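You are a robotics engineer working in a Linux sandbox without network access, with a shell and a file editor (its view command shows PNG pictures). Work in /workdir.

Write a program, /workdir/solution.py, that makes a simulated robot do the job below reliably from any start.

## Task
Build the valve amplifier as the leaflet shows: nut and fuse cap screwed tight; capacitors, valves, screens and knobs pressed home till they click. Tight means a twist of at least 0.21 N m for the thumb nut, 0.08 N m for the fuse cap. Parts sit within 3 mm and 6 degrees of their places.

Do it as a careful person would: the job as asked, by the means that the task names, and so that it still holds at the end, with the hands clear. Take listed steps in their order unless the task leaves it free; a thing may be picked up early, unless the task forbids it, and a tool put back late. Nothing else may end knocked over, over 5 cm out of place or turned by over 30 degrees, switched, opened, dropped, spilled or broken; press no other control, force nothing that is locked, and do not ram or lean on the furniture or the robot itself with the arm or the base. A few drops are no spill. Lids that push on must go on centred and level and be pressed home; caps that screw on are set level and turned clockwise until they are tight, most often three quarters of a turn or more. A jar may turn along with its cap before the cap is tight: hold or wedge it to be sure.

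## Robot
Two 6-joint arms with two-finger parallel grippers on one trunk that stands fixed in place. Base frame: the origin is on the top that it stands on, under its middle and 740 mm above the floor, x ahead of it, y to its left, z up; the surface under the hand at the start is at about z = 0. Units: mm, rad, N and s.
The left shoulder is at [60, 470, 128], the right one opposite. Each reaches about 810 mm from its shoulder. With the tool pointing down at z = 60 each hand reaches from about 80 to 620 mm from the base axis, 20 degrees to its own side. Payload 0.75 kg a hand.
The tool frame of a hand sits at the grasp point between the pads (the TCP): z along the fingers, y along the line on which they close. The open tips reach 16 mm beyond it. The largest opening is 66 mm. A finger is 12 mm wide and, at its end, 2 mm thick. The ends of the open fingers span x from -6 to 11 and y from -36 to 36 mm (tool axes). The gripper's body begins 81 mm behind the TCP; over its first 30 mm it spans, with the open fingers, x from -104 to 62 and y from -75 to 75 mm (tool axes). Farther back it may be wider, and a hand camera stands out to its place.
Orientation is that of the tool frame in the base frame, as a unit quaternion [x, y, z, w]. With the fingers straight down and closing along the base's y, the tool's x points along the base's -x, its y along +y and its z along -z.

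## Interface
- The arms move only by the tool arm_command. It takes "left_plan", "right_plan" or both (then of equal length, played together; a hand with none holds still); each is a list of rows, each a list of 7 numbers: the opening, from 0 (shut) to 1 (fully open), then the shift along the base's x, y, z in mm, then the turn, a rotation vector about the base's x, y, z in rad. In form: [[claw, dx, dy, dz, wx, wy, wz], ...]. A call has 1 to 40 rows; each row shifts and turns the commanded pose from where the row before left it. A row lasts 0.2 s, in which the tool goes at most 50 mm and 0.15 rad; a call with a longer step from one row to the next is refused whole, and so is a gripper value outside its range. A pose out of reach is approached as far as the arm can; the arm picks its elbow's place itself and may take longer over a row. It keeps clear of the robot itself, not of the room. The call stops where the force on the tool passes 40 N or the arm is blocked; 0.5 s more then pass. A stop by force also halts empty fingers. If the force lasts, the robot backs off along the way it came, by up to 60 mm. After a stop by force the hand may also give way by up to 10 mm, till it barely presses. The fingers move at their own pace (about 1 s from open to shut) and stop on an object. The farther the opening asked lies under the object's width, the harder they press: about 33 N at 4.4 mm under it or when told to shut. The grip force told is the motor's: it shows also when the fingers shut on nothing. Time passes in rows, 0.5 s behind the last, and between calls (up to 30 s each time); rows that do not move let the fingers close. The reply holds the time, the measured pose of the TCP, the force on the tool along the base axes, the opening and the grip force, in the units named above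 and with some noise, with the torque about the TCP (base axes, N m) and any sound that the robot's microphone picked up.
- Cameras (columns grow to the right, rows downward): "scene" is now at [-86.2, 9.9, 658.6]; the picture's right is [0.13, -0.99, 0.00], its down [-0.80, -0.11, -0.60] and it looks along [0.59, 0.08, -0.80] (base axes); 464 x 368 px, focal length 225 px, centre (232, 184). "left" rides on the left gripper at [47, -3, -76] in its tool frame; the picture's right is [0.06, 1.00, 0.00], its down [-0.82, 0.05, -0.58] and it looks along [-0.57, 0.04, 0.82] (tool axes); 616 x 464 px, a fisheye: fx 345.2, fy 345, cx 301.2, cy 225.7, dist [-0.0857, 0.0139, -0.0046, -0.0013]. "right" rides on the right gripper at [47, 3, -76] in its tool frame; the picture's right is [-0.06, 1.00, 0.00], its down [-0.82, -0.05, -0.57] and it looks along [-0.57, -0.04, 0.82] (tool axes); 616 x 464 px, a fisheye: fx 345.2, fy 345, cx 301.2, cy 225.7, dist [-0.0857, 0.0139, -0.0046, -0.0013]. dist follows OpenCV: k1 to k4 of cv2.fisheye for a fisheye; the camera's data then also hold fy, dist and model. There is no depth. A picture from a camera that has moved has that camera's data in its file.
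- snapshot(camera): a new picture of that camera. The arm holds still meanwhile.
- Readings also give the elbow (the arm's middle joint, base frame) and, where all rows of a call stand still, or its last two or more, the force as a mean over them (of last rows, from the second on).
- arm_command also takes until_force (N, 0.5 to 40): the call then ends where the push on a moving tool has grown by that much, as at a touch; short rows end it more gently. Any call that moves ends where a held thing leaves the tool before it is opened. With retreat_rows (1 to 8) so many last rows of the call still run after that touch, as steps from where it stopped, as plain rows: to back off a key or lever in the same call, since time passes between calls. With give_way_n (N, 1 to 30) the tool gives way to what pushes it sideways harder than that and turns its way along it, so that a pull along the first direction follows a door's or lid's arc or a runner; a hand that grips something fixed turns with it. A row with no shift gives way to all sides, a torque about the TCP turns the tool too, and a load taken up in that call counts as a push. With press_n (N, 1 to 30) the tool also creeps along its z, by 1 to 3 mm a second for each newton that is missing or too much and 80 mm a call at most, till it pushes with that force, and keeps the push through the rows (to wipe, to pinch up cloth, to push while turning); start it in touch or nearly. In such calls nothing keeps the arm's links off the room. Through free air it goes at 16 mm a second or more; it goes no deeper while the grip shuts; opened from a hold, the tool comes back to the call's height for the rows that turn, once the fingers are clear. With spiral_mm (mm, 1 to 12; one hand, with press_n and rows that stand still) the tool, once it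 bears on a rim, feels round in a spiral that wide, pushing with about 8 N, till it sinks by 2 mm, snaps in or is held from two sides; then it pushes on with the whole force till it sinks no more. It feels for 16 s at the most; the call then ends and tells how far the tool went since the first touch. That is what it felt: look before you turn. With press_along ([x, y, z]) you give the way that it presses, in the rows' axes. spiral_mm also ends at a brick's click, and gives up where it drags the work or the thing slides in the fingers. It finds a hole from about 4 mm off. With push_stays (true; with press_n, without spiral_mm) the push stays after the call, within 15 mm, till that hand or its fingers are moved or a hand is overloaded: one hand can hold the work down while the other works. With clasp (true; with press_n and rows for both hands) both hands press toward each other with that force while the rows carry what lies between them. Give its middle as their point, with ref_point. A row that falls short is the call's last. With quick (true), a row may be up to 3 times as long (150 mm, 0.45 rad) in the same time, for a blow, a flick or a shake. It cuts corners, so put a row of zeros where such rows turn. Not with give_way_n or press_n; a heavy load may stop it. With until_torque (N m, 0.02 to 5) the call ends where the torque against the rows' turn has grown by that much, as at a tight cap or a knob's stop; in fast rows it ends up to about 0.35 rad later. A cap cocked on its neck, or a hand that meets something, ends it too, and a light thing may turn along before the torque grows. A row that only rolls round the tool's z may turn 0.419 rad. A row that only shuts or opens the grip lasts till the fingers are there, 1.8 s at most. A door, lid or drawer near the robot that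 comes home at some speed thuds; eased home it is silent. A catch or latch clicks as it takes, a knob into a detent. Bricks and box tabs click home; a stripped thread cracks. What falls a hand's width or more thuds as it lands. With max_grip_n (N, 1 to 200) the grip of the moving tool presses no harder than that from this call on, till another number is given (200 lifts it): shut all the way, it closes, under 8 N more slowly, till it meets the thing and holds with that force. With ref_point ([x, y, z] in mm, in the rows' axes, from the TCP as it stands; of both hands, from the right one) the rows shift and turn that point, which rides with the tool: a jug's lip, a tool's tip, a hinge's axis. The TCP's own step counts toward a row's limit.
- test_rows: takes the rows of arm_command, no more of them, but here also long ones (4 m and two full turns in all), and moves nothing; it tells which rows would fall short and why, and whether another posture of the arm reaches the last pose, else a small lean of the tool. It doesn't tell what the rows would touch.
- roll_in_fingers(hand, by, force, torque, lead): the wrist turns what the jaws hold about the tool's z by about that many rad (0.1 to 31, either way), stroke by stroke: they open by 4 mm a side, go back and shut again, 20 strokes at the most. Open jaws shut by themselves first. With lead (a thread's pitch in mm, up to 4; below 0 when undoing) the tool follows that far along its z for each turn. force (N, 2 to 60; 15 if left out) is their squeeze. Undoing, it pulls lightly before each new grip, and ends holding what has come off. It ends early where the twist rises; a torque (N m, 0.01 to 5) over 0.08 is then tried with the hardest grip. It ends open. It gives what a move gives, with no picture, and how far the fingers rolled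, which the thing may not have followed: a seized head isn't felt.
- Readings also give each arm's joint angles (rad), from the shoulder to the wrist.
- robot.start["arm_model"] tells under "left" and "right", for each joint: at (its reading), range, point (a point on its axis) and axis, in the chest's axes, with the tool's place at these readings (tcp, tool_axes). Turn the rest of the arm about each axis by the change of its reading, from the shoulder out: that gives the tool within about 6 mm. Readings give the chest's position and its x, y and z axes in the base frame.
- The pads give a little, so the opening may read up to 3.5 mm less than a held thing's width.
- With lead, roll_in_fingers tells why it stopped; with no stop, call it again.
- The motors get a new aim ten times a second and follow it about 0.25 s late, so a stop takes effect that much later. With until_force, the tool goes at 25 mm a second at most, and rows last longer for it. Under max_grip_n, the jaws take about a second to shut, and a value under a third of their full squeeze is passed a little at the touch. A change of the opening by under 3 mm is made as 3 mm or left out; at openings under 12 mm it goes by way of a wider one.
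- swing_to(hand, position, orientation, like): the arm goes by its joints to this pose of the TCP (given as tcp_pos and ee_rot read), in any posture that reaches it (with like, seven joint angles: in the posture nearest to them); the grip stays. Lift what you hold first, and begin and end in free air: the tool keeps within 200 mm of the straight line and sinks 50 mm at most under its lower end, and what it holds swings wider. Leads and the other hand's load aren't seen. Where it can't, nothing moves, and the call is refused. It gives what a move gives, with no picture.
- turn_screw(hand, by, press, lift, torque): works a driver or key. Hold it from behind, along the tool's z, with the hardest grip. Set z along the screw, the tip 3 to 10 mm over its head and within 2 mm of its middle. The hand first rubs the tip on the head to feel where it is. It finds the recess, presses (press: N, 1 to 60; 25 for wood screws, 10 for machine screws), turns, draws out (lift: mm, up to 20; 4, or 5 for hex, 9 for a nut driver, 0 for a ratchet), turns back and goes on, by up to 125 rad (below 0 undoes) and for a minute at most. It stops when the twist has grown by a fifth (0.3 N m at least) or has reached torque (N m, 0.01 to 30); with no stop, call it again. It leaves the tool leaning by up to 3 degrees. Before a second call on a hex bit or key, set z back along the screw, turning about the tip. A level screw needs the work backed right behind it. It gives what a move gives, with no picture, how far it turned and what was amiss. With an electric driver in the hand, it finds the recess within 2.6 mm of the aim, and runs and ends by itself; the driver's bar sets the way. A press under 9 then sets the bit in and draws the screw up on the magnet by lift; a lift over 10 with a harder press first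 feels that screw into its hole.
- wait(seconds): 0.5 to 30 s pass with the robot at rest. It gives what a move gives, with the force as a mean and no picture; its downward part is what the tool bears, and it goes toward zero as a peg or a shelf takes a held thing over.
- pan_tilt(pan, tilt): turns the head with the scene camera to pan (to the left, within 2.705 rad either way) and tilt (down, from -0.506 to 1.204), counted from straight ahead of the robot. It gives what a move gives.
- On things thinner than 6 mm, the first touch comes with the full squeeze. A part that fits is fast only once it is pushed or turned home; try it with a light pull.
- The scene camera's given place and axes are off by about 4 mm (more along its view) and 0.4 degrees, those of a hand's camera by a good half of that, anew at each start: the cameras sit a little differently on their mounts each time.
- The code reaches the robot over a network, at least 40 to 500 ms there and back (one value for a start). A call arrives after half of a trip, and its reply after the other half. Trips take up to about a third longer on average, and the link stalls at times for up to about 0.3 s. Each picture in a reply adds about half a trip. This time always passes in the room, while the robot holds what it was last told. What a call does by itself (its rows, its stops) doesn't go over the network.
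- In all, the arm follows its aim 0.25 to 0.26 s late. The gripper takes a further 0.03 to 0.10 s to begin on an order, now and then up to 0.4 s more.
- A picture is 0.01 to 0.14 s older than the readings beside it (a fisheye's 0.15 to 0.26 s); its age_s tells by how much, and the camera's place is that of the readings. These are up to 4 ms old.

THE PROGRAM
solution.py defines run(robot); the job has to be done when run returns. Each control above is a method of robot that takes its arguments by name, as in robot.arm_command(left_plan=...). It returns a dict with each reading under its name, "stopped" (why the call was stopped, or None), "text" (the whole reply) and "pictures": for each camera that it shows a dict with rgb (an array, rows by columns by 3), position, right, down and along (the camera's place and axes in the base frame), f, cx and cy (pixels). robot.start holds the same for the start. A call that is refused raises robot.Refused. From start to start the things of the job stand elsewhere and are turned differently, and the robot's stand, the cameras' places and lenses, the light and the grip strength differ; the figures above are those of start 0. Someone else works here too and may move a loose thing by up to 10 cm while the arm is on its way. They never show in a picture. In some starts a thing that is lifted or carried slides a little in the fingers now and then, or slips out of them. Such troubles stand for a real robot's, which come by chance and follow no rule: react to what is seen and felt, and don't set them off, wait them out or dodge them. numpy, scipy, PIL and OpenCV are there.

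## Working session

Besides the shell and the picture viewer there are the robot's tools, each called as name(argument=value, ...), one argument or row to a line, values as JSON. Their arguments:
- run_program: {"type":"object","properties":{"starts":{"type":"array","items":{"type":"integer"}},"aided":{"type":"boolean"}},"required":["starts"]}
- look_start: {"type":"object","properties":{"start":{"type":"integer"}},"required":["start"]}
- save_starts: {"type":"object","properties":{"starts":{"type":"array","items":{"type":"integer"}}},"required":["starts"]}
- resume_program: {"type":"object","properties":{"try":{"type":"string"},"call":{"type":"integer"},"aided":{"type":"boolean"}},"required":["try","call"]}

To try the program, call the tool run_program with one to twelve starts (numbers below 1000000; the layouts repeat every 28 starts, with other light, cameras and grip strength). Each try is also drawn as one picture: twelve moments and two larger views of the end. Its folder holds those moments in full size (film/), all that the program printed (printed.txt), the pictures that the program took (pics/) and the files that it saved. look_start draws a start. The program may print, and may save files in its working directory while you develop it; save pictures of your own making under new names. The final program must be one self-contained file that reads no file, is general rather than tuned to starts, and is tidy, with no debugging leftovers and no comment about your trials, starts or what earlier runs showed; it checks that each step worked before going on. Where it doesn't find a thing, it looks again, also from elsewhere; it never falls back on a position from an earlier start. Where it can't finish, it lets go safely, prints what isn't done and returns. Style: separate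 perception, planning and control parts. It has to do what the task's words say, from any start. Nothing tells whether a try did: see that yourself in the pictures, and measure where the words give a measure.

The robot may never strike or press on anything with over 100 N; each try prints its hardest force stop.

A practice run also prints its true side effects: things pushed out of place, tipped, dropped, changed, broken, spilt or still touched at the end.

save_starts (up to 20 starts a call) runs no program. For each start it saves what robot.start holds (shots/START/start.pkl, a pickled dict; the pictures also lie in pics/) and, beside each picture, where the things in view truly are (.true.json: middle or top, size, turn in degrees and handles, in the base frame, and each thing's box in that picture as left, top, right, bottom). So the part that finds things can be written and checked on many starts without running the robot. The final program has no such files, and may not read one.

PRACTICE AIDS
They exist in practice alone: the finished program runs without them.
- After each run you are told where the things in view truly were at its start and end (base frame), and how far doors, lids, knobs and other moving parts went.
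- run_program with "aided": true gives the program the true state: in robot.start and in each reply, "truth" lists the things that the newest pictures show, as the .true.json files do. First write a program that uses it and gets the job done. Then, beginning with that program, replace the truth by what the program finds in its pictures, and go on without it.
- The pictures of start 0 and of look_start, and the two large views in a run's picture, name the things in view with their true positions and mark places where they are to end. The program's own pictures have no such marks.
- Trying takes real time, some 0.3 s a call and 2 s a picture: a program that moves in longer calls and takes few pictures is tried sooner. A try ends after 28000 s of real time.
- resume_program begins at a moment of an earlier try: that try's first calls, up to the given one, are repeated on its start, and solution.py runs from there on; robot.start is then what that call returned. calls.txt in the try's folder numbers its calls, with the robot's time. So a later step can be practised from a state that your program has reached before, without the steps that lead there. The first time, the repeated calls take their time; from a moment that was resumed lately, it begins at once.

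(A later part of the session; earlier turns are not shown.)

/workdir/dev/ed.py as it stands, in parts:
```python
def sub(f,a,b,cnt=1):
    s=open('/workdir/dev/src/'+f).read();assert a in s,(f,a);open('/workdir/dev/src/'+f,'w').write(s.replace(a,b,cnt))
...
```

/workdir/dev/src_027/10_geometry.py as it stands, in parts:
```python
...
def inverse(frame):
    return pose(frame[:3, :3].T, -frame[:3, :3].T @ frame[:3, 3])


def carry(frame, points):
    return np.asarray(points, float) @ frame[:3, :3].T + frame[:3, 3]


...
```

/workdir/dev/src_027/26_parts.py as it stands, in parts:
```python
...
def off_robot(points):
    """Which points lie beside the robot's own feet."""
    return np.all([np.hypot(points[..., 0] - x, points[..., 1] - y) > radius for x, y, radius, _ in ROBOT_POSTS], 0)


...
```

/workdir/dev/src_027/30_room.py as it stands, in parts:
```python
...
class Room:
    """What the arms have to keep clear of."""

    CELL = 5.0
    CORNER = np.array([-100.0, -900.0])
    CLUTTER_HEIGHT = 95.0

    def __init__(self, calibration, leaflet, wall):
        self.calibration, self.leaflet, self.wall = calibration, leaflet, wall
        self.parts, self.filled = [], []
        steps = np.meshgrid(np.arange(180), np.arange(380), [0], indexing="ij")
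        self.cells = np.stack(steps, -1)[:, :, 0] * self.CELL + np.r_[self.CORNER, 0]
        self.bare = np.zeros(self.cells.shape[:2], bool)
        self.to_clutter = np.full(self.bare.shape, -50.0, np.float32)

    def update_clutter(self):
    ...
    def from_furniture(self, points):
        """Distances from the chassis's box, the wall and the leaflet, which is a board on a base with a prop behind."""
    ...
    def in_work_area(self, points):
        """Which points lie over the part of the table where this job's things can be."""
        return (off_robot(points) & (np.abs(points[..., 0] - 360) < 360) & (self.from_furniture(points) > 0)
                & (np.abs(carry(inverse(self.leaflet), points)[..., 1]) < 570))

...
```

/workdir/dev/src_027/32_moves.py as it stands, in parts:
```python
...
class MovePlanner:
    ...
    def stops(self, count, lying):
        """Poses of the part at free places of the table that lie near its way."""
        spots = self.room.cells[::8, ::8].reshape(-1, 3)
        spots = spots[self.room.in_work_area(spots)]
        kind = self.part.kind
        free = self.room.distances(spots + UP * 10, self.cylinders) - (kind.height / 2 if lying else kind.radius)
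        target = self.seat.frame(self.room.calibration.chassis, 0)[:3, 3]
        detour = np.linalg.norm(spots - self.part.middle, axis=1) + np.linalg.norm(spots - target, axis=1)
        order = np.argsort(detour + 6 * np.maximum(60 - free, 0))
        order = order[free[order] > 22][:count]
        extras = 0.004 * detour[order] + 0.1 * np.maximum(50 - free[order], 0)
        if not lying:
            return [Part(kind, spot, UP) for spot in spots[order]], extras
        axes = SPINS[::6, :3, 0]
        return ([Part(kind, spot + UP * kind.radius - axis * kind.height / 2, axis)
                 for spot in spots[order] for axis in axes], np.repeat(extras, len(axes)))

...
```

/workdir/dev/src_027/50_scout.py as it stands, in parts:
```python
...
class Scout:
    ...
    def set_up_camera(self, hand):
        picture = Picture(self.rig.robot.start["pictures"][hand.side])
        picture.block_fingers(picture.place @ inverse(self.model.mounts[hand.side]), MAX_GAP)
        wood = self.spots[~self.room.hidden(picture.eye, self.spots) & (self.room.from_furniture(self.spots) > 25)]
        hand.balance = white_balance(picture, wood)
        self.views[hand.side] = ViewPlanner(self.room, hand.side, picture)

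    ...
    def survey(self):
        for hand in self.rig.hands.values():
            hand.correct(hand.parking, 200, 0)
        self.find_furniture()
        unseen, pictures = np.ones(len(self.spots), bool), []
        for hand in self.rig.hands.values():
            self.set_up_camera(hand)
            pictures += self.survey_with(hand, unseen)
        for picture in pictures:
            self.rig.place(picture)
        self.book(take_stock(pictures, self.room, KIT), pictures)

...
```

```bash
cd /workdir/dev; cat src/60_handling.py src/70_build.py
```

```text
# =====================================================================================================
# Control: handling one part
# =====================================================================================================

class Carry:
    """One hand's work on a part that is meant for a seat: it takes the part and leaves it at a stop on the table."""

    def __init__(self, scout, source, move, seat):
        self.scout, self.room, self.rig = scout, scout.room, scout.rig
        self.source, self.move, self.seat, self.kind = source, move, seat, seat.kind
        self.hand = self.rig.use(move.side)
        self.grasp = self.held = None
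        self.in_seat = self.rig.latched = False

    @property
    def part(self):
        return Part.at(self.kind, self.hand.tool @ self.held)

    @property
    def gripped(self):
        return -4.5 < self.hand.gap - self.move.grip.width < 2.5

    def check_grip(self):
        note('gap', self.hand.gap, 'of', self.move.grip.width)
        if not self.gripped:
            raise Trouble(f"the {self.kind.name} is not in the fingers")

    def reach_down(self):
        """Lowers the open fingers on either side of the part."""
        hand, stance = self.hand, self.move.take.tool
        above = shifted(stance, UP * (self.source.top + 9 - lowest_tip(stance)))
        hand.claw = self.move.take.opening / MAX_GAP
        hand.come_over(above, 20)
        for _ in range(2):
            hand.settle(above, 1.8, 4)
            met = hand.correct(shifted(stance, UP * 6), until_force=20) or hand.correct(stance, 30)
            miss = step_between(hand.tool, stance)
            note('at', bool(met), miss[:3], hand.force)
            if not met and (np.hypot(*miss[:2]) > 1.8 or miss[2] < -1.5):
                met = hand.correct(stance, 30)
                note('at', bool(met), step_between(hand.tool, stance)[:3], hand.force)
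            if not met and step_between(hand.tool, stance)[2] > -8:
                return
            hand.go(above)
        raise Trouble(f"the fingers do not get down beside the {self.kind.name}")

    def take(self):
        hand = self.hand
        self.reach_down()
        hand.shut()
        if self.gripped or self.source.seat:
            self.room.parts.remove(self.source)
        self.check_grip()
        held = inverse(hand.tool) @ payload(self.source).frame
        squaring = turn_between(held[:3, 2], unit(held[:3, 2] * [1, 0, 1]))
        self.grasp = self.held = nudged(held, np.r_[0, -held[1, 3], 0, squaring])
        note('taken', held[:3, 3], held[:3, 2] * 57.3, held=self.held, kind=self.kind.name)
        hand.load = self.move.grip.load
        if self.source.kind is FUSE_STAND:
            self.room.parts.append(Part(EMPTY_STAND, self.source.foot, UP))
            hand.rise(22, 20.0)
        elif self.source.seat:
            hand.rise(self.source.seat.clear - self.source.seat.home + 8, 25.0)
        hand.rise(45)
        self.check_grip()

    def let_go(self, opening):
        height = 45 if self.held is None else self.part.top + 28 - lowest_tip(self.hand.tool)
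        self.hand.load, self.held = NO_BALLS, None
        self.hand.open_to(opening)
        self.hand.rise(height)

    def set_down(self, stop, stance):
        hand = self.hand
        goal = aligned(stance.tool, self.held, payload(stop).foot, stop.axis)
        hand.come_over(shifted(goal, UP * 25), 20)
        self.check_grip()
        hand.settle(shifted(goal, UP * 14), 1 if self.kind is FUSE else 4, 4)
        for _ in range(3):
            hand.touch_down(hand.tool[2, 3] - goal[2, 3] + 22)
            note('touch', 'z off', hand.tool[2, 3] - goal[2, 3], hand.force)
            if hand.tool[2, 3] - goal[2, 3] < 4.5:
                break
        self.check_grip()
        self.room.parts.append(Part(stop.kind, np.r_[self.part.foot[:2], stop.foot[2]], stop.axis, way_round=1.0))
        self.let_go(stance.opening)

    def deliver(self):
        self.set_down(self.move.stop, self.move.leave)

    def back_out(self):
        """After a trouble: puts back what is still in the fingers, gets the hand clear and looks for what was lost."""
        if self.held is not None and self.gripped and not self.in_seat:
            with suppress(Trouble):
                self.hand.rise(30)
                if self.source.seat or self.source.kind is FUSE_STAND:
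                    self.set_down(*MovePlanner(self.room, self.source, self.seat, []).refuge(self.move))
                else:
                    self.set_down(self.source, self.move.take)
                return
        lost, place = self.held is not None and not self.in_seat, self.hand.tool[:3, 3]
        self.let_go(self.move.leave.opening if self.in_seat else self.move.take.opening)
        if lost:
            self.scout.search(self.kind, place, Scout.NEAR)


class Fitting(Carry):
    """A carry that ends with the part made fast in its seat."""

    PECK_ROUNDS = [[np.zeros(2)] * 2 + [radius * heading(math.radians(first + 120 * k))[:2] for k in range(3)]
                   for radius, first in ((1.0, 30), (1.0, 90), (1.8, 0))]
    TIP_MIDDLE = np.array([3.5, 0.0, TIP])

    def __init__(self, scout, source, move, seat):
        super().__init__(scout, source, move, seat)
        self.chassis, self.aside = self.room.calibration.chassis, np.zeros(2)

    @property
    def offset(self):
        """How far the part's foot is beside its seat, in the chassis's axes, and its height."""
        return carry(inverse(self.seat.frame(self.chassis, 0)), self.part.foot)

    @property
    def depth(self):
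        """How far the part's foot is below the entry of its seat."""
        return self.seat.entry - self.offset[2]

    def goal(self, height, aside=(0, 0)):
        """The tool pose that puts the part's foot at this height over its seat."""
        frame = self.seat.frame(self.chassis, height)
        return aligned(self.move.leave.tool, self.held, carry(frame, [*(self.aside + aside), 0]), frame[:3, 2])

    def look(self):
        """Sees how the part sits in the fingers and where the chassis is; tells whether that was made out."""
        picture = self.hand.look()
        self.held = fit_held(picture, self.hand.tool, self.kind, self.held if self.kind is FUSE else self.grasp)
        chassis = self.scout.chassis_seen(picture, self.part, 16)
        if chassis is not None:
            self.chassis = chassis
        return chassis is not None

    def hover(self):
        """Brings the part over its seat and looks; tells whether the chassis was made out."""
        hand, clear = self.hand, self.seat.clear
        height = max((h for h in (34, 28) if hand.arm.ease(self.goal(clear + h)) > -0.1), default=22)
        hand.come_over(self.goal(clear + height), 10)
        hand.correct(self.goal(clear + 16), rest=3)
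        self.check_grip()
        return self.look()

    def peck(self, aside, depth):
        """Lowers the part lightly onto its seat, at most to this depth; tells whether it bears on something."""
        hand, entry = self.hand, self.seat.entry
        hand.settle(self.goal(entry + 4.5, aside), 0.7, 2)
        hand.correct(self.goal(entry - 4.5, aside), 12)
        note('first', self.offset - UP * entry, hand.force)
        bears = hand.make_up(self.goal(entry - depth), 12)
        note('peck', self.offset - UP * entry, 57.3 * (self.part.axis @ self.chassis[:3, :3])[:2], hand.force, hand.gap, bears)
        self.check_grip()
        return bears

    def has_sunk(self, bears):
        """Whether the part has gone into its seat; where the arm's feel leaves a doubt, a picture decides."""
        if self.depth > self.seat.sunk / 2 and (bears or self.depth < 5.5):
            self.look()
            note('seen', self.offset - UP * self.seat.entry)
        return self.depth > self.seat.sunk and np.hypot(*self.offset[:2]) < 4

    def back_off(self, on_rim):
        """Lifts the part and looks again. Where it stood on the rim, that tells how deep it sits in the fingers."""
        if on_rim:
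            note('RIM', self.depth)
            self.grasp = self.held = self.held @ pose(None, UP * np.clip(self.depth, -12, 9))
        self.hand.go(self.goal(self.seat.entry + 8), rest=3)
        self.look()

    def feel_rim(self):
        """Stands the part on the rim beside its seat, on the side that leaves the fingers more room."""
        asides = np.outer([6, -6], self.hand.tool[:3, 1] @ self.chassis[:3, :2])
        tools = np.array([self.goal(self.seat.entry, aside) for aside in asides])
        free = self.room.least_clearance(tools, hand_balls(self.hand.gap), self.room.cylinders())
        bears = self.peck(asides[free.argmax()], 10.5)
        self.back_off(bears and np.hypot(*self.offset[:2]) > 4)

    def enter(self, pecks):
        """Tries to get the part into its seat by light pecks; tells whether it went in.

        A picture tells little of how deep a valve's glass sits in the fingers, so a valve first feels for the rim.
        """
        hand, seat = self.hand, self.seat
        if seat.clear > seat.entry:
            hand.settle(self.goal(seat.clear + 6), 1.2, 3)
            hand.correct(self.goal(seat.entry + 9), 40, until_force=20)
            note('over', self.offset - UP * seat.entry, hand.force)
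            if self.depth < -18:
                return False
        if self.kind.upright:
            self.feel_rim()
        for aside in pecks:
            bears = self.peck(aside, 7.5)
            if self.has_sunk(bears):
                return True
            self.back_off(bears and self.depth < -1.5)
        return False

    def slides_down(self):
        """Lowers the part that has gone into its seat as far as it slides; tells whether that is all the way."""
        hand, seat = self.hand, self.seat
        for push in (0, 6):
            hand.go(self.goal(seat.home - 2), 25, push=push)
            hand.make_up(self.goal(seat.home + 1), 25)
            note('down', self.offset - UP * seat.home, hand.force, hand.gap)
            if np.hypot(*self.offset[:2]) > 5:
                break
            if self.offset[2] < seat.home + 4.5:
                return True
        return False

    def insert(self):
        for pecks in self.PECK_ROUNDS:
            self.aside = np.zeros(2)
            if not self.hover():
                self.scout.find_chassis_again(self.hand, self.kind, self.held)
                self.chassis = self.room.calibration.chassis
                self.hover()
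            if self.enter(pecks):
                self.aside = self.offset[:2]
                if self.seat.way == SCREW or self.slides_down():
                    return
            self.hand.go(self.goal(self.seat.clear + 8), 30, 0)
            self.hand.rise(17)
        raise Trouble(f"the {self.kind.name} does not go into its place")

    def check_fuse(self):
        self.hand.send(self.hand.still(2))
        if holder_is_empty(self.hand.look(), self.seat.frame(self.chassis, HOLDER_TOP)):
            self.in_seat = False
            raise Trouble("the fuse is not in its holder")

    def deliver(self):
        """Puts the part in its seat and makes it fast; one that does not click is booked as standing loose there."""
        self.insert()
        self.in_seat = True
        if self.seat.way == SCREW:
            self.screw_tight()
        elif self.seat.way == SLIDE:
            self.let_go(self.move.leave.opening)
            if self.kind is FUSE:
                self.check_fuse()
        elif not self.press_home():
            frame = self.seat.frame(self.chassis, self.seat.home)
            self.room.parts.append(Part(self.kind, frame[:3, 3], frame[:3, 2], seat=self.seat))
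            return
        self.hand.send(self.hand.still(2))  # note
        note('picture', self.hand.look() and 'after')
        self.room.filled.append(self.seat)

    def push(self, place, forces):
        """Pushes down at a tool pose, ever harder, till the part snaps in or the fingers slide; then eases off."""
        hand, heights = self.hand, []

        def level():
            return shifted(place, UP * (hand.tool[2, 3] - place[2, 3]))

        for force in forces:
            slid = heights and heights[-1] < max(min(heights[0], place[2, 3] + 1) - 2.5, place[2, 3] - 8)
            if self.rig.latched or hand.force[2] > 29 or slid:
                break
            hand.go(level(), 25, 3, force)
            heights.append(hand.tool[2, 3])
            note('push', force, step_between(place, hand.tool)[:3], hand.force, hand.gap)
        hand.go(level())

    def press_on_top(self, stance):
        """Presses on the part's top with the tips of the fingers."""
        hand, seat = self.hand, self.seat
        top = carry(seat.frame(self.chassis, seat.home + self.kind.height), [*self.aside, 0])
        on_top = pose(stance[:3, :3], top - stance[:3, :3] @ self.TIP_MIDDLE)
        hand.open_to(max(self.kind.radius, 12))
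        hand.settle(shifted(on_top, 10 * UP), 1, 3)
        hand.correct(shifted(on_top, -2 * UP), 15)
        note('down', step_between(on_top, hand.tool)[:3], hand.force, hand.gap)
        self.push(on_top, (14, 20, 26, 32))

    def press_home(self):
        """Presses as hard as the fingers hold the part, then if need be on its top; tells whether it clicked."""
        home = self.goal(self.seat.home)
        with suppress(Trouble):
            self.push(home, (8, 14, 20, 26))
        self.let_go(self.move.leave.opening)
        if not self.rig.latched:
            note('ON TOP')
            with suppress(Trouble):
                self.press_on_top(home)
            self.hand.rise(30)
        return self.rig.latched

    def resists(self, end):
        """Whether the part stands up to its torque, tried in slow turns."""
        reached = 0.0
        for torque in self.seat.trials:
            before = self.hand.posture[5]  # note
            if self.hand.roll_to(end) < 0.05 or not self.hand.twist(0.22, 0.02, torque):
                note('slow', torque, 'passed')
                break
            note('slow', torque, 'by %.3f' % abs(self.hand.posture[5] - before), self.hand.force, self.offset, self.hand.gap)
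            reached = torque
        return reached > self.seat.torque

    def stroke(self, end):
        """Bears on the part and turns it till the last joint is near this angle; tells whether it got tight before."""
        hand = self.hand
        hand.go(shifted(hand.tool, -UP), push=5)
        for _ in range(4):
            met = hand.roll_to(end) > 0.3 and hand.twist(hand.roll_to(end) - 0.25, 0.13, 0.1)
            note('rolled', met, hand.force, self.offset, hand.gap)
            if not (met and self.gripped):
                break
            if self.resists(end):
                return self.gripped
        return False

    def regrip(self, start, height):
        """Opens, rolls the wrist back and grips the part anew where the camera sees it; tells whether it is there."""
        hand, grip = self.hand, self.move.grip
        frame = self.seat.frame(self.chassis, height)
        frame[:2, 3] = self.part.foot[:2]
        hand.claw = (grip.width + 12) / MAX_GAP
        hand.send(hand.still(2) + hand.roll_rows(hand.roll_to(start)) + hand.still(3))
        picture = hand.look()
        chassis = self.scout.chassis_seen(picture, Part.at(self.kind, frame), 16)
        if chassis is not None:
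            self.chassis, frame = chassis, self.seat.frame(chassis, height)
        guess = frame  # note
        frame = fit_edges(picture, self.kind, frame, np.diag([1.2, 1.2, 0.5, 0, 0, 0])[:3], frame[:3, 3])
        note('centre', frame[:3, 3] - guess[:3, 3], 'from hand', frame[:3, 3] - self.part.foot)
        hand.settle(aligned(hand.tool, inverse(grip.tool), frame[:3, 3], frame[:3, 2]), 0.6, 2)
        hand.shut()
        self.held = inverse(hand.tool) @ frame
        note('regrip', hand.gap, self.held[:3, 3])
        return self.gripped

    def screw_tight(self):
        hand, seat = self.hand, self.seat
        start, end = free_roll(self.room, hand.arm, hand.tool)
        needed, turned = 2 * math.pi * (seat.entry - LEAD_IN - seat.home) / PITCH, 0.0
        note('roll range', float(start), float(end))
        for _ in range(30):
            before, tight = hand.posture[5], False
            with suppress(Trouble):
                tight = self.stroke(end)
            turned += abs(hand.posture[5] - before)
            note('turned', float(turned), tight)
            if tight and (turned > 0.7 * needed or self.offset[2] < seat.home + 1.2):
                note('TIGHT', float(turned))
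                hand.go(hand.tool)
                return self.let_go(self.move.leave.opening)
            if turned > 2 * needed:
                break
            height = seat.home + max(needed - turned, 0) * PITCH / (2 * math.pi)
            if not (self.regrip(start, height) or self.regrip(start, height)):
                self.in_seat = False
                raise Trouble(f"the {self.kind.name} has come off its thread")
        raise Trouble(f"the {self.kind.name} does not get tight")


# =====================================================================================================
# The job
# =====================================================================================================

class Builder:
    """Works through the leaflet's steps, in their order."""

    MOST_CARRIES, MOST_TROUBLES, SPARE_FITTINGS = 14, 6, 3

    def __init__(self, robot):
        self.rig = Rig(robot)
        self.scout = Scout(self.rig)

    def choose(self, seat, near, shunned):
        """A part for a seat, with its next carry: one that stands loose in a seat, or else the nearest in reach."""
        room = self.rig.room
        if not room.loose(seat.kind):
            self.scout.search(seat.kind, near, Scout.EVERYWHERE)
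        loose = sorted(room.loose(seat.kind), key=lambda part: np.linalg.norm(part.middle - near))
        for part in [part for part in loose if part.seat] or loose:
            move = MovePlanner(room, part, seat, shunned).plan()
            if move:
                return part, move
        room.parts = [part for part in room.parts if part.seat or part not in loose]
        raise Trouble(f"no {seat.kind.name} is to be seen where a hand gets at it")

    def confirm(self, part, move, seat, shunned):
        """The part as seen from close by with the hand that is to take it, and the carry planned anew for that."""
        for _ in range(3):
            side, part = move.side, self.scout.inspect(part, move)
            move = MovePlanner(self.rig.room, part, seat, shunned, side).plan()
            if move is None:
                raise Trouble(f"no hand gets at the {seat.kind.name}")
            if move.side == side:
                break
        return part, move

    def do(self, seat):
        """Brings a part to a seat and tells whether it got fast there; after a trouble it tries another grip."""
        near, shunned, troubles = seat.frame(self.rig.calibration.chassis, 0)[:3, 3], [], []
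        for _ in range(self.MOST_CARRIES):
            move = job = None
            try:
                part, move = self.choose(seat, near, shunned)
                near = part.middle
                if not part.seat:
                    part, move = self.confirm(part, move, seat, shunned)
                note('plan', move.side, move.grip.slant, float(move.cost), move.take.opening - move.grip.width, part.middle, part.axis, '->', move.stop and (move.stop.middle, move.stop.state))
                job = (Carry if move.stop else Fitting)(self.scout, part, move, seat)
                job.take()
                job.deliver()
                if not move.stop:
                    return seat in self.rig.room.filled
                near = move.stop.middle
            except Trouble as trouble:
                note('TROUBLE', trouble)
                note('picture', job and job.hand.look() and 'trouble')
                troubles.append(trouble)
                if move and (job or part in self.rig.room.parts):
                    shunned.append((move.side, move.grip.slant))
                if job:
                    job.back_out()
                if len(troubles) == self.MOST_TROUBLES or (job and job.in_seat):
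                    raise
        raise Trouble(f"the {seat.kind.name} does not get to its place")

    def fill_one(self, seats):
        """Fills one of these like seats and tells which: a part that does not click in one is moved on to the next."""
        for seat in islice(cycle(seats), len(seats) + self.SPARE_FITTINGS):
            note('=====', seat.name)
            if self.do(seat):
                return seat
        raise Trouble(f"the {seats[0].kind.name} does not click home")

    def build(self):
        undone = list(STEPS)
        try:
            self.scout.survey()
            note('stock', len(self.rig.room.parts))
            while undone:
                undone.remove(self.fill_one([seat for seat in undone if seat.kind is undone[0].kind]))
            print("The amplifier is built.")
        except Trouble as trouble:
            note('GIVEN UP', trouble)
            print(f"Stopped, since {trouble}. Not done: {', '.join(seat.name for seat in undone)}.")
        for hand in self.rig.hands.values():
            with suppress(Trouble):
                if self.rig.room:
                    hand.park()


def run(robot):
    Builder(robot).build()
```

```bash
cd /workdir/dev; grep -n "in_work_area\|off_robot\|\.bare\b\|bare_cells\|ROBOT_POSTS" src/*; cat src/24_table.py; cat t119.py t111.py
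```

```text
src/05_kit.py:19:ROBOT_POSTS = [(0, 0, 59, 52), (0, 0, 45, 105), (-8, 0, 28, 700), (60, 470, 105, 25), (60, -470, 105, 25),
src/26_parts.py:82:def off_robot(points):
src/26_parts.py:84:    return np.all([np.hypot(points[..., 0] - x, points[..., 1] - y) > radius for x, y, radius, _ in ROBOT_POSTS], 0)
src/26_parts.py:100:        self.free = (sample(picture.blocked, pixels, 1) == 0) & off_robot(picture.on_level(pixels, 10.0))
src/26_parts.py:188:    good = (wood.sum(1) > 0.5) & (distance < 450) & room.in_work_area(spots) & ~room.hidden(picture.eye, spots)
src/26_parts.py:287:def bare_cells(picture, cells):
src/30_room.py:45:        self.bare = np.zeros(self.cells.shape[:2], bool)
src/30_room.py:46:        self.to_clutter = np.full(self.bare.shape, -50.0, np.float32)
src/30_room.py:50:        self.bare |= self.from_known(self.cells + 8 * UP, self.cylinders()) < 14
src/30_room.py:51:        clutter = cv2.morphologyEx(np.uint8(~self.bare), cv2.MORPH_OPEN, np.ones((3, 3)))
src/30_room.py:67:        rows = [(x, y, top / 2, *UP, r, top / 2) for x, y, r, top in ROBOT_POSTS]
src/30_room.py:110:    def in_work_area(self, points):
src/30_room.py:112:        return (off_robot(points) & (np.abs(points[..., 0] - 360) < 360) & (self.from_furniture(points) > 0)
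src/32_moves.py:147:        spots = spots[self.room.in_work_area(spots)]
src/50_scout.py:27:                spots = spots[room.in_work_area(spots) & (np.abs(spots[:, 0] - 350) < 320)]
src/50_scout.py:98:            self.room.bare |= bare_cells(picture, self.room.cells)


# =====================================================================================================
# Perception: the leaflet and the wall
# =====================================================================================================

def find_leaflet(picture, chassis):
    """The frame of the leaflet's lower edge (x towards its back), which stands behind the chassis."""
    width, height = LEAFLET_SIZE
    across, up = np.linspace(-width / 2, width / 2, 30), np.linspace(0, height, 20)
    border = np.array([(y, h, 0, s) for y in across for h, s in ((0, -1), (height, 1))]
                      + [(s * width / 2, h, s, 0) for h in up for s in (-1, 1)])
    flat = np.r_[border[:, :2] - 5 * border[:, 2:], border[:, :2] + 7 * border[:, 2:]]
    points = np.c_[flat[:, 1] * math.sin(LEAFLET_LEAN), flat[:, 0], flat[:, 1] * math.cos(LEAFLET_LEAN)]
    white = np.log(cv2.dilate(picture.smooth.min(-1), np.ones((2, 2))))

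    def score(guesses):
        turned = points @ Rotation.from_rotvec(-guesses[:, 2:] * UP).as_matrix()
        sides = sample(white, picture.project(turned + np.c_[guesses[:, :2], np.zeros(len(guesses))][:, None]))
        return np.clip(sides[:, :len(border)] - sides[:, len(border):], -0.3, 0.3).sum(1)

    middle = np.array([530.0, chassis[1, 3], 0.0])
    guesses = middle + np.random.default_rng(0).uniform(-1, 1, (8000, 3)) * [130, 220, 0.2]
    (x, y, yaw), _ = climb(score, guesses, np.array([8, 12, 0.03]))
    return pose(rotation(UP * yaw), [x, y, 0])


def find_wall(picture, leaflet):
    """How far ahead the wall is at which the table ends behind the leaflet."""
    ahead, aside = np.arange(170, 310, 3.0), np.arange(-560, 560, 6.0)
    beside = aside[np.abs(aside) > LEAFLET_SIZE[0] / 2]
    points = leaflet[:3, 3] + np.stack(np.meshgrid(ahead, beside, [0], indexing="ij"), -1)[:, :, 0]
    tint = sample(blueness(picture), picture.project(points))
    return points[2:-2][np.clip(tint[4:] - tint[:-4], -0.1, 0.3).sum(1).argmax(), 0, 0]
# stock taking on the survey pictures of whole runs, against the truth
from lib import *
import glob
runs=[d.split('/')[-1] for d in sorted(glob.glob('/workdir/runs/%s_start*'%sys.argv[2]))][int(sys.argv[1])::2]
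for run in runs:
    D,C,room,pics=session(run);n=[i for i,x in enumerate(D['log']) if x.get('parts')][0];pics=[p for p in pics if p.index<=n]
    found=take_stock(pics,room,KIT);out=[];T=true_parts(int(run.split('start')[1]));low=[]
    for k,c in T:
        f=min([f for f in found if f.kind is k],key=lambda f:np.linalg.norm((f.middle-c)[:2]),default=None)
        if f is None or np.linalg.norm((f.middle-c)[:2])>16: out.append('MISS %s %s'%(k.name,c[:2]))
    for f in found:
        if f.fit<0.3: low.append('%s%s %.2f'%(f.kind.name,f.middle[:2].round(),f.fit))
    print(run[-3:],len(found),len(T),out,low,flush=True)
# planner over all layouts, with jitter
from t68 import *
import glob,os
runs={}
for d in sorted(glob.glob('/workdir/runs/0[12][4-9]_start*')):
    r=d.split('/')[-1]
    if r[:3] in('015','019','024','025'): runs[int(r.split('start')[1])%28]=r
def start_room(lay):
    f='room_%d.pkl'%lay
    if not os.path.exists(f):
        run=runs[lay];D=load(run);i=[i for i,x in enumerate(D['log']) if x.get('parts')];e=D['log'][i[0]] if i else print(run,'no parts')
        cal=dict(D['cal']);pickle.dump(dict(cal=cal,leaflet=D['leaflet'],wall=D.get('wall',2000),bare=D['bare'],parts=e['parts']),open(f,'wb'))
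    D=pickle.load(open(f,'rb'));C=Calibration();C.__dict__.update({k:v for k,v in D['cal'].items() if k!='arms'})
    room=Room(C,D['leaflet'],D['wall'] if D['wall']<1000 else (700 if lay in (2,3,21,22,24,26) else 750)-8);room.bare=D['bare'].copy()
    room.parts=[Part(KINDS[n],f,a,way_round=1.0) for n,f,a in D['parts']];room.update_clutter();return room
def chain(room,part,seat):
    w='';c=0
    for k in range(5):
        m=MovePlanner(room,part,seat,[]).plan()
        if m is None: w+='NONE';c=999;room.parts.remove(part);room.filled.append(seat);break
        arm=room.calibration.arms[m.side];c=c or m.cost
        if lookout(room,m.side,part,m.take.tool,[]) is None: w+='(NOLOOK)'
        e=min(arm.ease(m.take.tool),arm.ease(m.leave.tool));b=room.least_clearance(m.take.tool,BODY_BALLS,room.cylinders(part))
        w+='%s%d%s%s '%(m.side[0],m.grip.slant,'(e%.2f)'%e if e<0.05 else '','(b%.0f)'%b if b<8 else '');room.parts.remove(part)
        if m.stop is None: room.filled.append(seat);break
        part=m.stop;room.parts.append(part)
    return c,w.strip()
if __name__=='__main__':
  rng=np.random.default_rng(int(sys.argv[2]))
  for lay in [l for l in range(int(sys.argv[1]),28,2) if l!=6]:
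    room=start_room(lay)
    for p in room.parts:
        mid=p.middle+np.r_[rng.normal(size=2)*2.5,0];p.axis=rotation(UP*rng.normal()*0.04)@p.axis;p.foot=mid-p.axis*p.kind.height/2
    loose=list(room.parts);out=[];t=time.time();n=0
    for seat in STEPS:
        tgt=seat.frame(room.calibration.chassis,seat.home)[:3,3]
        cand=[p for p in loose if p.kind is (FUSE_STAND if seat.kind is FUSE else seat.kind)]
        if not cand: out.append(seat.name+' MISSING');room.filled.append(seat);continue
        part=min(cand,key=lambda p:np.linalg.norm(p.middle-tgt));loose.remove(part)
        c,w=chain(room,part,seat);n+=len(w.split())
        if c>55 or '(' in w or (seat.kind is FUSE and (c>15)): out.append('%s %.0f:%s'%(seat.name,c,w))
    print(lay,'%.0fs'%(time.time()-t),n,' | '.join(out),flush=True)
```

```bash
cd /workdir/dev; cat src/26_parts.py
```

```text
# =====================================================================================================
# Perception: the parts
# =====================================================================================================

def tones(picture):
    """Each pixel's warmth, greenness and lightness, counted from those of the wood around it."""
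    r, g, b = np.moveaxis(np.log(picture.smooth), -1, 0)
    values = np.dstack([r - b, g - (r + b) / 2, g])
    small = values[::8, ::8]
    wood = (np.abs(small[..., 0] - 0.7) < 0.35) & (np.abs(small[..., 1] - 0.06) < 0.15) & (small[..., 2] > 3.7)
    wood &= picture.blocked[::8, ::8] == 0
    usual = np.median(small[wood], 0) if wood.sum() > 25 else np.array([0.65, 0.05, 4.8])
    wood &= np.abs(small[..., 0] - usual[0] + 0.3 * np.maximum(small[..., 2] - usual[2], 0)) < 0.17
    sums = cv2.GaussianBlur(np.dstack([(small - usual) * wood[..., None], wood]).astype(np.float32), (0, 0), 4)
    local = (usual + sums[..., :3] / (sums[..., 3:] + 0.03)).astype(np.float32)
    return values - cv2.resize(local, values.shape[1::-1])


@lru_cache(maxsize=1)
def looks_of(picture):
    """For each look, an image that runs from -1 (unlike it) to 1 (like it); 0 where the view is blocked."""
    warm, green, light = np.moveaxis(tones(picture), -1, 0)
    bright = np.clip(light, 0, 1)
    looks = np.zeros((GLASS + 1,) + warm.shape, np.float32)

    def define(look, *margins):
        looks[look] = np.clip(np.min(margins, 0), -1, 1) * (picture.blocked == 0)

    define(WARM, (warm + light + 0.72) * 2.5)
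    define(WOOD, (0.17 - np.abs(warm)) * 10, (0.08 - np.abs(green)) * 20, (light + 0.8) * 4)
    define(BLUE, (-0.255 - green - 0.15 * warm + 0.5 * np.clip(-0.9 - warm, 0, 0.3)) * 9, (-0.4 - warm) * 4)
    define(GREEN, (green - 0.15) * 7, (-0.05 - warm) * 4)
    define(RED, (-0.17 - green) * 7, (warm + 0.3) * 4)
    define(GREENISH, (green - 0.03) * 9)
    define(REDDISH, (-0.04 - green) * 9)
    define(ORANGE, (warm - 0.25 + 0.6 * bright) * 3.5, (0.17 - green) * 12, (green + 0.15) * 10)
    define(YELLOW, (green + 0.08 * np.clip(warm, 0, 1) - 0.13 + 0.1 * bright) * 9, (warm + 0.8 * bright + 0.05) * 4)
    define(GREY, (-0.23 - warm) * 5, (light + 1.5 * np.minimum(warm + 0.55, 0) + 0.33) * 4, (0.08 - green) * 12,
           (green + 0.17) * 15)
    define(BRASS, (light - 0.25) * 4, (-0.1 - warm) * 5, np.minimum((green + 0.08) * 15, 0.6))
    define(BAND, np.maximum((green - 0.035) * 14, -0.2), np.maximum((warm + 0.35) * 4, -0.2))
    define(LIT, (light + 0.6) * 2.5)
    define(SHADE, (-0.35 - light) * 2.5)
    define(SMOKY, (-0.2 - warm) * 6, (warm + 0.74) * 8, (0.1 - green) * 12, (green + 0.19) * 15,
           1.1 - 2.5 * np.clip(light, 0, 0.6))
    define(DARK, (-0.66 - light - 0.8 * warm) * 3, (warm - light + 0.27) * 4, (0.1 - green) * 10, (green + 0.17) * 15)
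    define(SILVER, (-0.3 - warm) * 5, (warm + 1.0) * 6, (0.1 - green) * 12, (green + 0.2) * 15)
    define(SMOKY, np.maximum(looks[SMOKY], looks[DARK]))
    define(BRASS, np.maximum(looks[BRASS], looks[YELLOW]))
    define(MIRROR, -np.maximum(np.maximum(looks[BLUE], 0.5 * looks[DARK]), 0))
    return looks


def cast(kind, feet, axes, eye, rays, grown=0.0):
    """For each pose (foot, axis) of a part and each ray, the look that the ray meets; -1 where it passes by."""
    offsets, axes, rays = (np.asarray(v, np.float32) for v in (eye - feet, axes, rays))
    start, climb_rate = (offsets * axes).sum(1)[:, None], axes @ rays.T
    climb_rate[np.abs(climb_rate) < 1e-5] = 1e-5
    a = np.maximum(1 - climb_rate ** 2, 1e-6)
    b = offsets @ rays.T - climb_rate * start
    spare = b * b - a * ((offsets ** 2).sum(1)[:, None] - start ** 2)
    nearest, met = np.full(a.shape, np.inf, np.float32), np.full(a.shape, -1, np.int8)
    for low, high, radius, look in kind.guise(axes[0, 2] > 0.7)[1]:
        root = np.sqrt(np.maximum(spare + a * (radius + grown) ** 2, 0))
        ends = (low - grown - start) / climb_rate, (high + grown - start) / climb_rate
        wall, face = (-b - root) / a, np.minimum(*ends)
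        enter = np.maximum(wall, face)
        hit = (enter < np.minimum((root - b) / a, np.maximum(*ends))) & (enter < nearest)
        if look == GLASS:
            met[hit & (met < 0)] = GLASS
            continue
        if look == METAL:
            outward = offsets[:, 2:] + enter * rays[:, 2] - (start + enter * climb_rate) * axes[:, 2:]
            upward = rays[:, 2] + 2 * np.where(wall > face, root * outward / radius ** 2, -climb_rate * axes[:, 2:])
            look = np.where(upward > 0.05, GREY, MIRROR)
        nearest, met = np.where(hit, enter, nearest), np.where(hit, look, met).astype(np.int8)
    return met


def off_robot(points):
    """Which points lie beside the robot's own feet."""
    return np.all([np.hypot(points[..., 0] - x, points[..., 1] - y) > radius for x, y, radius, _ in ROBOT_POSTS], 0)


class Patch:
    """The rays of a picture through a ball, with the looks that they show; the robot's dark feet count for nothing."""

    def __init__(self, picture, middle, radius, count):
        self.eye = picture.eye
        across, up = square_to(unit(middle - self.eye))
        index = np.arange(count) + 0.5
        distance = np.linalg.norm(middle - self.eye)
        widest = radius * distance / math.sqrt(max(distance ** 2 - radius ** 2, 0.3 * distance ** 2))
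        reach, angles = widest * np.sqrt(index / count), 2.39996 * index
        points = middle + (reach * np.cos(angles))[:, None] * across + (reach * np.sin(angles))[:, None] * up
        self.rays = unit(points - self.eye)
        pixels = picture.project(points)
        self.free = (sample(picture.blocked, pixels, 1) == 0) & off_robot(picture.on_level(pixels, 10.0))
        self.looks = np.array([sample(image, pixels) for image in looks_of(picture)] + [np.zeros(count)]) * self.free

    def scores(self, kind, feet, axes):
        met = cast(kind, feet, axes, self.eye, self.rays)
        return (self.looks[met, np.arange(len(self.rays))] * np.where(met == BAND, 3, 1)).sum(1)

    def judge(self, kind, foot, axis):
        """How well a part at this pose fits (1 at best), and how much of it is in view."""
        met, grown = (cast(kind, foot[None], axis[None], self.eye, self.rays, size)[0] for size in (0, 1.5))
        around = (cast(kind, foot[None], axis[None], self.eye, self.rays, 6)[0] >= 0) & (grown < 0) & self.free
        values = self.looks[met, np.arange(len(met))]
        groups = [values[(met == look) & self.free] for look in range(BLUE, MIRROR)]
        weights = np.sqrt([len(group) for group in groups])
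        if not weights.any() or not around.any():
            return 0.0, 0.0
        inside = sum(weight * group.mean() for weight, group in zip(weights, groups) if weight) / weights.sum()
        spill = (self.looks[kind.guise(axis[2] > 0.7)[0], around] > 0).mean()
        fit = inside + values[met >= MIRROR].sum() / (met >= 0).sum() - 1.5 * spill
        return float(fit), float(self.free[met >= 0].mean())


def resting(kind, state, guesses, level=0.0):
    """Feet and axes for rows of (x, y, heading) of a part's middle."""
    if state == LYING:
        axes = np.c_[np.cos(guesses[:, 2]), np.sin(guesses[:, 2]), np.zeros(len(guesses))]
    else:
        axes = np.tile(UP if state == STANDING else -UP, (len(guesses), 1))
    height = level + (kind.radius if state == LYING else kind.height / 2)
    return np.c_[guesses[:, :2], np.full(len(guesses), height)] - axes * kind.height / 2, axes


def fit_resting(picture, kind, state, middle, heading_guess, doubt, level=0.0, rays=500):
    """Fits a part that rests on a level, near a guess of its middle and of its heading (None: any)."""
    size = math.hypot(kind.radius, kind.height / 2)
    turn = 0.0 if state != LYING else doubt / 40
    headings = np.linspace(0, 2 * math.pi, 400) if heading_guess is None else heading_guess + math.pi * np.arange(120)
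    guesses = np.random.default_rng(0).normal(size=(len(headings), 3)) * [doubt, doubt, turn] / 2
    guesses += np.c_[np.tile(middle[:2], (len(headings), 1)), headings]
    middle = np.r_[middle[:2], level + (kind.radius if state == LYING else kind.height / 2)]
    for count, spread in ((400, doubt / 3), (rays, doubt / 16 + 0.4)):
        patch = Patch(picture, middle, size + 3 * spread + 6, count)
        best, value = climb(lambda g: patch.scores(kind, *resting(kind, state, g, level)), guesses,
                            np.array([spread, spread, spread / 25]), 3, 60)
        guesses, middle[:2] = best[None], best[:2]
    feet, axes = resting(kind, state, np.array([best, best + [0, 0, math.pi]]), level)
    lead = np.subtract(*patch.scores(kind, feet, axes))
    index = int(lead < 0)
    part = Part(kind, feet[index], axes[index], *patch.judge(kind, feet[index], axes[index]), abs(lead) / max(value, 1))
    if kind is FUSE_STAND:
        part.fit = min(part.fit, rim_contrast(picture, part))
    return part


def rim_contrast(picture, stand):
    """How clearly the wooden stand's top is lighter than what lies around it."""
    ring = np.array([heading(angle) for angle in np.arange(24) * math.pi / 12])
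    inner, outer = (stand.foot + UP * STAND_TOP + (stand.kind.radius + step) * ring for step in (-2, 2))
    top, around = (sample(picture.smooth, picture.project(points), 1) for points in (inner, outer))
    contrast = np.log(top / around)
    free = picture.sees(inner) & picture.sees(outer)
    return float(np.clip(10 * contrast[free, 0], -1, 1).mean()) if free.sum() > 8 else 0.0


def way_round_by_ends(picture, tube):
    """Evidence that a lying capacitor or screen points as its axis says: its metal top mirrors the wood."""
    for sign in (1, -1):
        end = tube.middle + sign * tube.axis * tube.kind.height / 2
        facing = sign * tube.axis @ unit(picture.eye - end)
        points = end + np.array([y * np.cross(UP, tube.axis) + z * UP for y in (-9, -7, 7, 9) for z in (-3, 0, 3)])
        if facing > 0.25:
            seen = sample(looks_of(picture)[WARM], picture.project(points)).mean()
            return sign * seen * min(4 * (facing - 0.25), 1) * min(250 / np.linalg.norm(picture.eye - end), 1)
    return 0.0


def seeds(picture, look, room):
    """Pixels in the middle of patches of a look that lie on the wood, with each patch's half width in mm."""
    looks = looks_of(picture)
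    image = cv2.GaussianBlur(np.maximum(looks[look], 0), (0, 0), 1.5)
    depth = cv2.distanceTransform((image > 0.2).astype(np.uint8), cv2.DIST_L2, 3) + image
    rows, columns = np.nonzero((depth >= cv2.dilate(depth, np.ones((21, 21)))) & (image > 0.3))
    order = np.argsort(-depth[rows, columns])
    pixels = np.c_[columns, rows][order].astype(float)
    spots = picture.on_level(pixels, 15.0)
    distance = np.linalg.norm(spots - picture.eye, axis=1)
    ring = spots[:, None] + 50 * np.array([heading(a) for a in np.arange(16) * math.pi / 8])
    wood = sample(looks[WOOD], picture.project(ring)) * (room.from_furniture(ring) > 10)
    good = (wood.sum(1) > 0.5) & (distance < 450) & room.in_work_area(spots) & ~room.hidden(picture.eye, spots)
    return zip(pixels[good], (depth[rows, columns][order] * distance / picture.focal[0])[good])


def ways_to_rest(kind):
    return (STANDING, LYING) if kind in EITHER_WAY_UP else (STANDING, LYING, UPSIDE_DOWN)


def find_loose(picture, room, kinds, any_state=False):
    """Every part of these kinds that the picture seems to show on the table."""
    finds = []
    guises = [(kind, state, *kind.guise(state == STANDING)) for kind in kinds
              for state in (ways_to_rest(kind) if any_state else (kind.usually,))]
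    for look in sorted({key for _, _, key, _ in guises}, key=lambda look: (look == GREY, look)):
        for pixel, half_width in seeds(picture, look, room):
            ray = picture.rays(pixel)[None]
            if any(f.fit > 0.4 and cast(f.kind, f.foot[None], f.axis[None], picture.eye, ray, 2)[0, 0] >= 0
                   for f in finds):
                continue
            for kind, state, _, pieces in (guise for guise in guises if guise[2] == look):
                size = max(radius for *_, radius, shown in pieces if shown in (look, METAL, DARK, BRASS))
                if not 0.3 * size < half_width < 1.35 * size + 2 + (state != LYING) * size * kind.height / 150:
                    continue
                start = picture.on_level(pixel, kind.radius if state == LYING else 0.85 * kind.height)
                find = fit_resting(picture, kind, state, start, None if state == LYING else 0.0,
                                   8 + kind.height / 3 if state == LYING else 4 + size / 2)
                clear = room.from_furniture(find.core * [1, 1, 0] + UP * 15).min() > kind.radius - 3
                if find.fit > 0.15 and find.view > 0.6 and clear:
                    finds.append(find)
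    return finds


def overlap(a, b):
    """How deep two parts would lie in each other."""
    apart = np.linalg.norm((a.core[:, None] - b.core)[..., :2], axis=-1).min()
    return a.kind.radius + b.kind.radius - apart


def refit(picture, part, doubt, rays=500):
    """A part fitted anew in a picture, as round as it was, with what the picture tells for that way round."""
    seen = fit_resting(picture, part.kind, part.state, part.middle, part.heading, doubt, part.level, rays)
    seen = seen if seen.axis @ part.axis >= 0 else seen.reversed()
    if seen.state == LYING and seen.kind in TUBES:
        seen.way_round = way_round_by_ends(picture, seen) * (seen.fit > 0.2)
    elif seen.state == LYING:
        seen.way_round = 5 * seen.way_round * max(seen.fit, 0)
    return seen


def seen_close(picture, part):
    """A part fitted anew in a close picture, and turned end for end if that fits better."""
    seen = refit(picture, part, 8, 2000)
    if part.state == LYING:
        seen.way_round = 2 * seen.way_round + min(part.way_round, 1)
        return seen if seen.way_round >= 0 else seen.reversed()
    if part.kind.usually == LYING:
        return max(seen, refit(picture, part.reversed(), 8, 2000), key=lambda fit: fit.fit)
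    return seen


def averaged(find, fits, eyes):
    """One pose from a find's fits in several pictures; it fits the worse the less they agree."""
    weights = np.array([(f.view * 250 / max(np.linalg.norm(f.middle - eye), 200)) ** 3 for f, eye in zip(fits, eyes)])
    support = np.array([f.fit for f in fits]) * weights
    if not (support > 0).any():
        return Part(find.kind, find.foot, find.axis)
    trust = np.maximum(support, 0) ** 2
    axis, middle = unit(trust @ [f.axis for f in fits]), trust @ [f.middle for f in fits] / trust.sum()
    scatter = np.array([np.linalg.norm(f.middle - middle) + 20 * np.linalg.norm(np.cross(f.axis, axis)) for f in fits])
    fit = np.minimum(support, support / (1 + (scatter / 8) ** 4)).sum() / (weights.sum() + 0.3)
    way_round = [f.way_round for f in fits] @ (np.ones(len(fits)) if find.kind in TUBES else weights)
    part = Part(find.kind, middle - axis * find.kind.height / 2, axis, fit, 1.0, way_round)
    return part if way_round >= 0 else part.reversed()


def take_stock(pictures, room, wanted, known=(), any_state=False):
    """The best finds in the pictures for the wanted numbers of each kind, apart from the known parts."""
    candidates = []
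    for find in sorted((f for p in pictures for f in find_loose(p, room, wanted, any_state)), key=lambda f: -f.fit):
        alike = [c for c in candidates if c.kind is find.kind and c.state == find.state]
        if not any(np.linalg.norm(c.middle - find.middle) < 10 for c in alike):
            candidates.append(find)
    fits, eyes = {find: [] for find in candidates}, {find: [] for find in candidates}
    for picture in pictures:
        for find in candidates:
            hidden = room.hidden(picture.eye, find.foot + np.linspace(0, find.kind.height, 5)[:, None] * find.axis)
            if np.linalg.norm(find.middle - picture.eye) < 480 and picture.sees(find.middle[None])[0] and not hidden[2]:
                seen = refit(picture, find, 6)
                seen.view *= 1 - hidden.mean()
                fits[find].append(seen)
                eyes[find].append(picture.eye)
    chosen = []
    for find in sorted((averaged(c, fits[c], eyes[c]) for c in candidates), key=lambda f: -f.fit):
        lacking = sum(c.kind is find.kind for c in chosen) < wanted[find.kind]
        if lacking and find.fit > 0.15 and all(overlap(find, other) < 8 for other in (*chosen, *known)):
            chosen.append(find)
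    return chosen


def bare_cells(picture, cells):
    """Which cells of the table the picture shows as bare wood."""
    rays = cells - picture.eye
    distance = np.linalg.norm(rays, axis=-1)
    wood = sample(cv2.blur(looks_of(picture)[WOOD], (3, 3)), picture.project(cells))
    return (wood > 0.1) & (distance < 650) & (rays[..., 2] < -0.35 * distance)
```

```bash
cd /workdir/dev; cat ed.py; cat > /tmp/e1.py <<'EOF'
from ed import *
sub('30_room.py','''    CLUTTER_HEIGHT = 95.0
''','''    CLUTTER_HEIGHT = 95.0
    TABLE_FRONT, TABLE_BACK = -35.0, 720.0
''')
sub('30_room.py','''        self.bare = np.zeros(self.cells.shape[:2], bool)
''','''        self.bare = self.cells[..., 0] < self.TABLE_FRONT
''')
sub('30_room.py','''        return (off_robot(points) & (np.abs(points[..., 0] - 360) < 360) & (self.from_furniture(points) > 0)
                & (np.abs(carry(inverse(self.leaflet), points)[..., 1]) < 570))
''','''        return (off_robot(points) & (points[..., 0] > self.TABLE_FRONT + 5) & (points[..., 0] < self.TABLE_BACK)
                & (self.from_furniture(points) > 0) & (np.abs(carry(inverse(self.leaflet), points)[..., 1]) < 570))
''')
sub('32_moves.py','''        """Poses of the part at free places of the table that lie near its way."""
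        spots = self.room.cells[::8, ::8].reshape(-1, 3)
        spots = spots[self.room.in_work_area(spots)]
''','''        """Poses of the part at free places of the table that lie near its way, and rather not near the edge."""
        spots = self.room.cells[::8, ::8].reshape(-1, 3)
        from_edge = spots[:, 0] - self.room.TABLE_FRONT
        usable = self.room.in_work_area(spots) & (from_edge > 50)
        spots, exposed = spots[usable], np.maximum(145 - from_edge[usable], 0)
''')
sub('32_moves.py','''        extras = 0.004 * detour[order] + 0.1 * np.maximum(50 - free[order], 0)
''','''        extras = 0.004 * detour[order] + 0.1 * np.maximum(50 - free[order], 0) + 0.08 * exposed[order]
''')
sub('50_scout.py','''                spots = spots[room.in_work_area(spots) & (np.abs(spots[:, 0] - 350) < 320)]
''','''                spots = spots[room.in_work_area(spots) & (spots[:, 0] < 670)]
''')
sub('50_scout.py','''        unseen, pictures = np.ones(len(self.spots), bool), []
        for hand in self.rig.hands.values():
            self.set_up_camera(hand)
''','''        unseen, pictures = self.spots[:, 0] > 30, []
        for hand in self.rig.hands.values():
            self.set_up_camera(hand)
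''')
EOF
python3 /tmp/e1.py 2>&1 || (cp /tmp/e1.py ./e_tmp.py; python3 e_tmp.py); cat lib.py | head -80; cat t68.py | head -30
```

```text
def sub(f,a,b,cnt=1):
    s=open('/workdir/dev/src/'+f).read();assert a in s,(f,a);open('/workdir/dev/src/'+f,'w').write(s.replace(a,b,cnt))
def between(f,a,b,new):
    s=open('/workdir/dev/src/'+f).read();i=s.index(a);j=s.index(b,i) if b else len(s);open('/workdir/dev/src/'+f,'w').write(s[:i]+new+s[j:])
Traceback (most recent call last):
  File "/tmp/e1.py", line 1, in <module>
    from ed import *
ModuleNotFoundError: No module named 'ed'
import build,pickle,json,time,sys
exec(compile(build.source(),'lib_src','exec'))
def note(*a,**k): pass
_Picture=Picture
def Picture(data,place=None,balance=1.0):
    p=_Picture(data,balance)
    if place is not None: p.place=place
    return p
from tools import sheet,load,snaps
np.set_printoptions(precision=2,suppress=True,linewidth=170)
def truth(s):
    seen={}
    for c in ['scene','left','right']:
        for t in json.load(open(f'/workdir/shots/{s%28}/pics/000_{c}.true.json'))['things']: seen[(t['name'],tuple(t['centre']))]=t
    return list(seen.values())
def given(d):
    u,_,vt=np.linalg.svd(np.array([d['right'],d['down'],d['along']]).T);return pose(u@vt,d['position'])
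def session(run):
    D=load(run);C=Calibration();C.__dict__.update({k:v for k,v in D['cal'].items() if k!='arms'})
    room=Room(C,D['leaflet'],D.get('wall',2000));pics=[]
    for i,e in enumerate(D['log']):
        if 'joints' in e:
            T=C.tool(e['side'],e['joints']);P=Picture(e['data'],T@C.mount(e['side']),e.get('balance',1.0));P.block_fingers(T,e['gap']);P.taken=e['side'],e['joints'],e['gap'];P.tag=e['tag'];P.index=i+1;P.tool=T;pics.append(P)
    return D,C,room,pics
RUNS=['008_start0','008_start12','008_start25']+['009_start%d'%s for s in (1,15,22,9,18,23,27,2,19,7)]
NAMES={'ring transformer':TRANSFORMER,'clamp disc':DISC,'fuse':FUSE_STAND,'thumb nut':NUT,'blue capacitor':CAPACITOR,'red rectifier valve':RED_VALVE,'large black valve':BLACK_VALVE,'small green valve':GREEN_VALVE,'valve screen':SCREEN,'red knob':RED_KNOB,'blue knob':BLUE_KNOB,'yellow knob':YELLOW_KNOB,'fuse cap':FUSE_CAP}
def true_parts(s): return [(NAMES[t['name']],np.array(t['centre'],float)) for t in truth(s) if t['name'] in NAMES]
from lib import *
KINDS={k.name:k for k in (*KIT,FUSE,EMPTY_STAND)}
def state(run,call):
    D,C,room,pics=session(run);snap=[x for x in D['log'][:call] if 'parts' in x][-1]
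    room.bare=D['bare'];room.parts=[Part(KINDS[n],f,a,way_round=1.0) for n,f,a in snap['parts']];room.filled=[s for s in STEPS if s.name in snap['filled']]
    room.update_clutter();return D,C,room,pics
if __name__=='__main__':
  for run,call,kind in (('019_start313',222,FUSE_CAP),('019_start318',488,GREEN_VALVE)):
    D,C,room,pics=state(run,call);part=room.loose(kind)[0];seat=STEPS[len(room.filled)]
    print(run,part.middle,part.axis,C.chassis[:2,3],room.leaflet[:2,3],room.leaflet[:2,0],'true at start',[c for k,c in true_parts(int(run[-3:])) if k is kind])
    print('furn',room.from_furniture(part.middle[None]),'clutter',room.from_clutter(part.middle[None]),[(p.kind.name,p.middle) for p in room.parts if p is not part and np.linalg.norm(p.middle-part.middle)<90])
    P=MovePlanner(room,part,seat,[])
    for side in SIDES:
        arm=C.arms[side]
        for slant in UPRIGHT_SLANTS+RAISING_SLANTS+RELAYING_SLANTS:
            grip=Grip(kind,slant);tools=part.frame@SPINS@grip.tool
            roll=np.abs(tools[...,2,1]);us=(tools[...,2,2]<(-0.55 if slant>0 else -0.45))&(roll<0.51)
            if not us.any(): continue
            tools=tools[us];ease=np.minimum(arm.ease(tools),arm.ease(shifted(tools,UP*50))+0.05)
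            if ease.max()<-0.3: continue
            ok=ease>0
            th,tb=room.clearances(tools,BODY_BALLS,P.cylinders);body=np.minimum(th.min(-1),tb.min(-1));fc=P.finger_costs(tools,grip)[0]
            c=P.rate(arm,grip,part.frame[None],50)[0]
            there=P.rate(arm,grip,seat.frame(C.chassis,seat.home)[None],seat.clear-seat.home+15,at_seat=True)[0]
            print(side,slant,'ease %.2f'%ease.max(),ok.sum(),'body',body[ok].max() if ok.any() else body.max(),'fing',fc[ok].min() if ok.any() else '',c,'seat',there)
```

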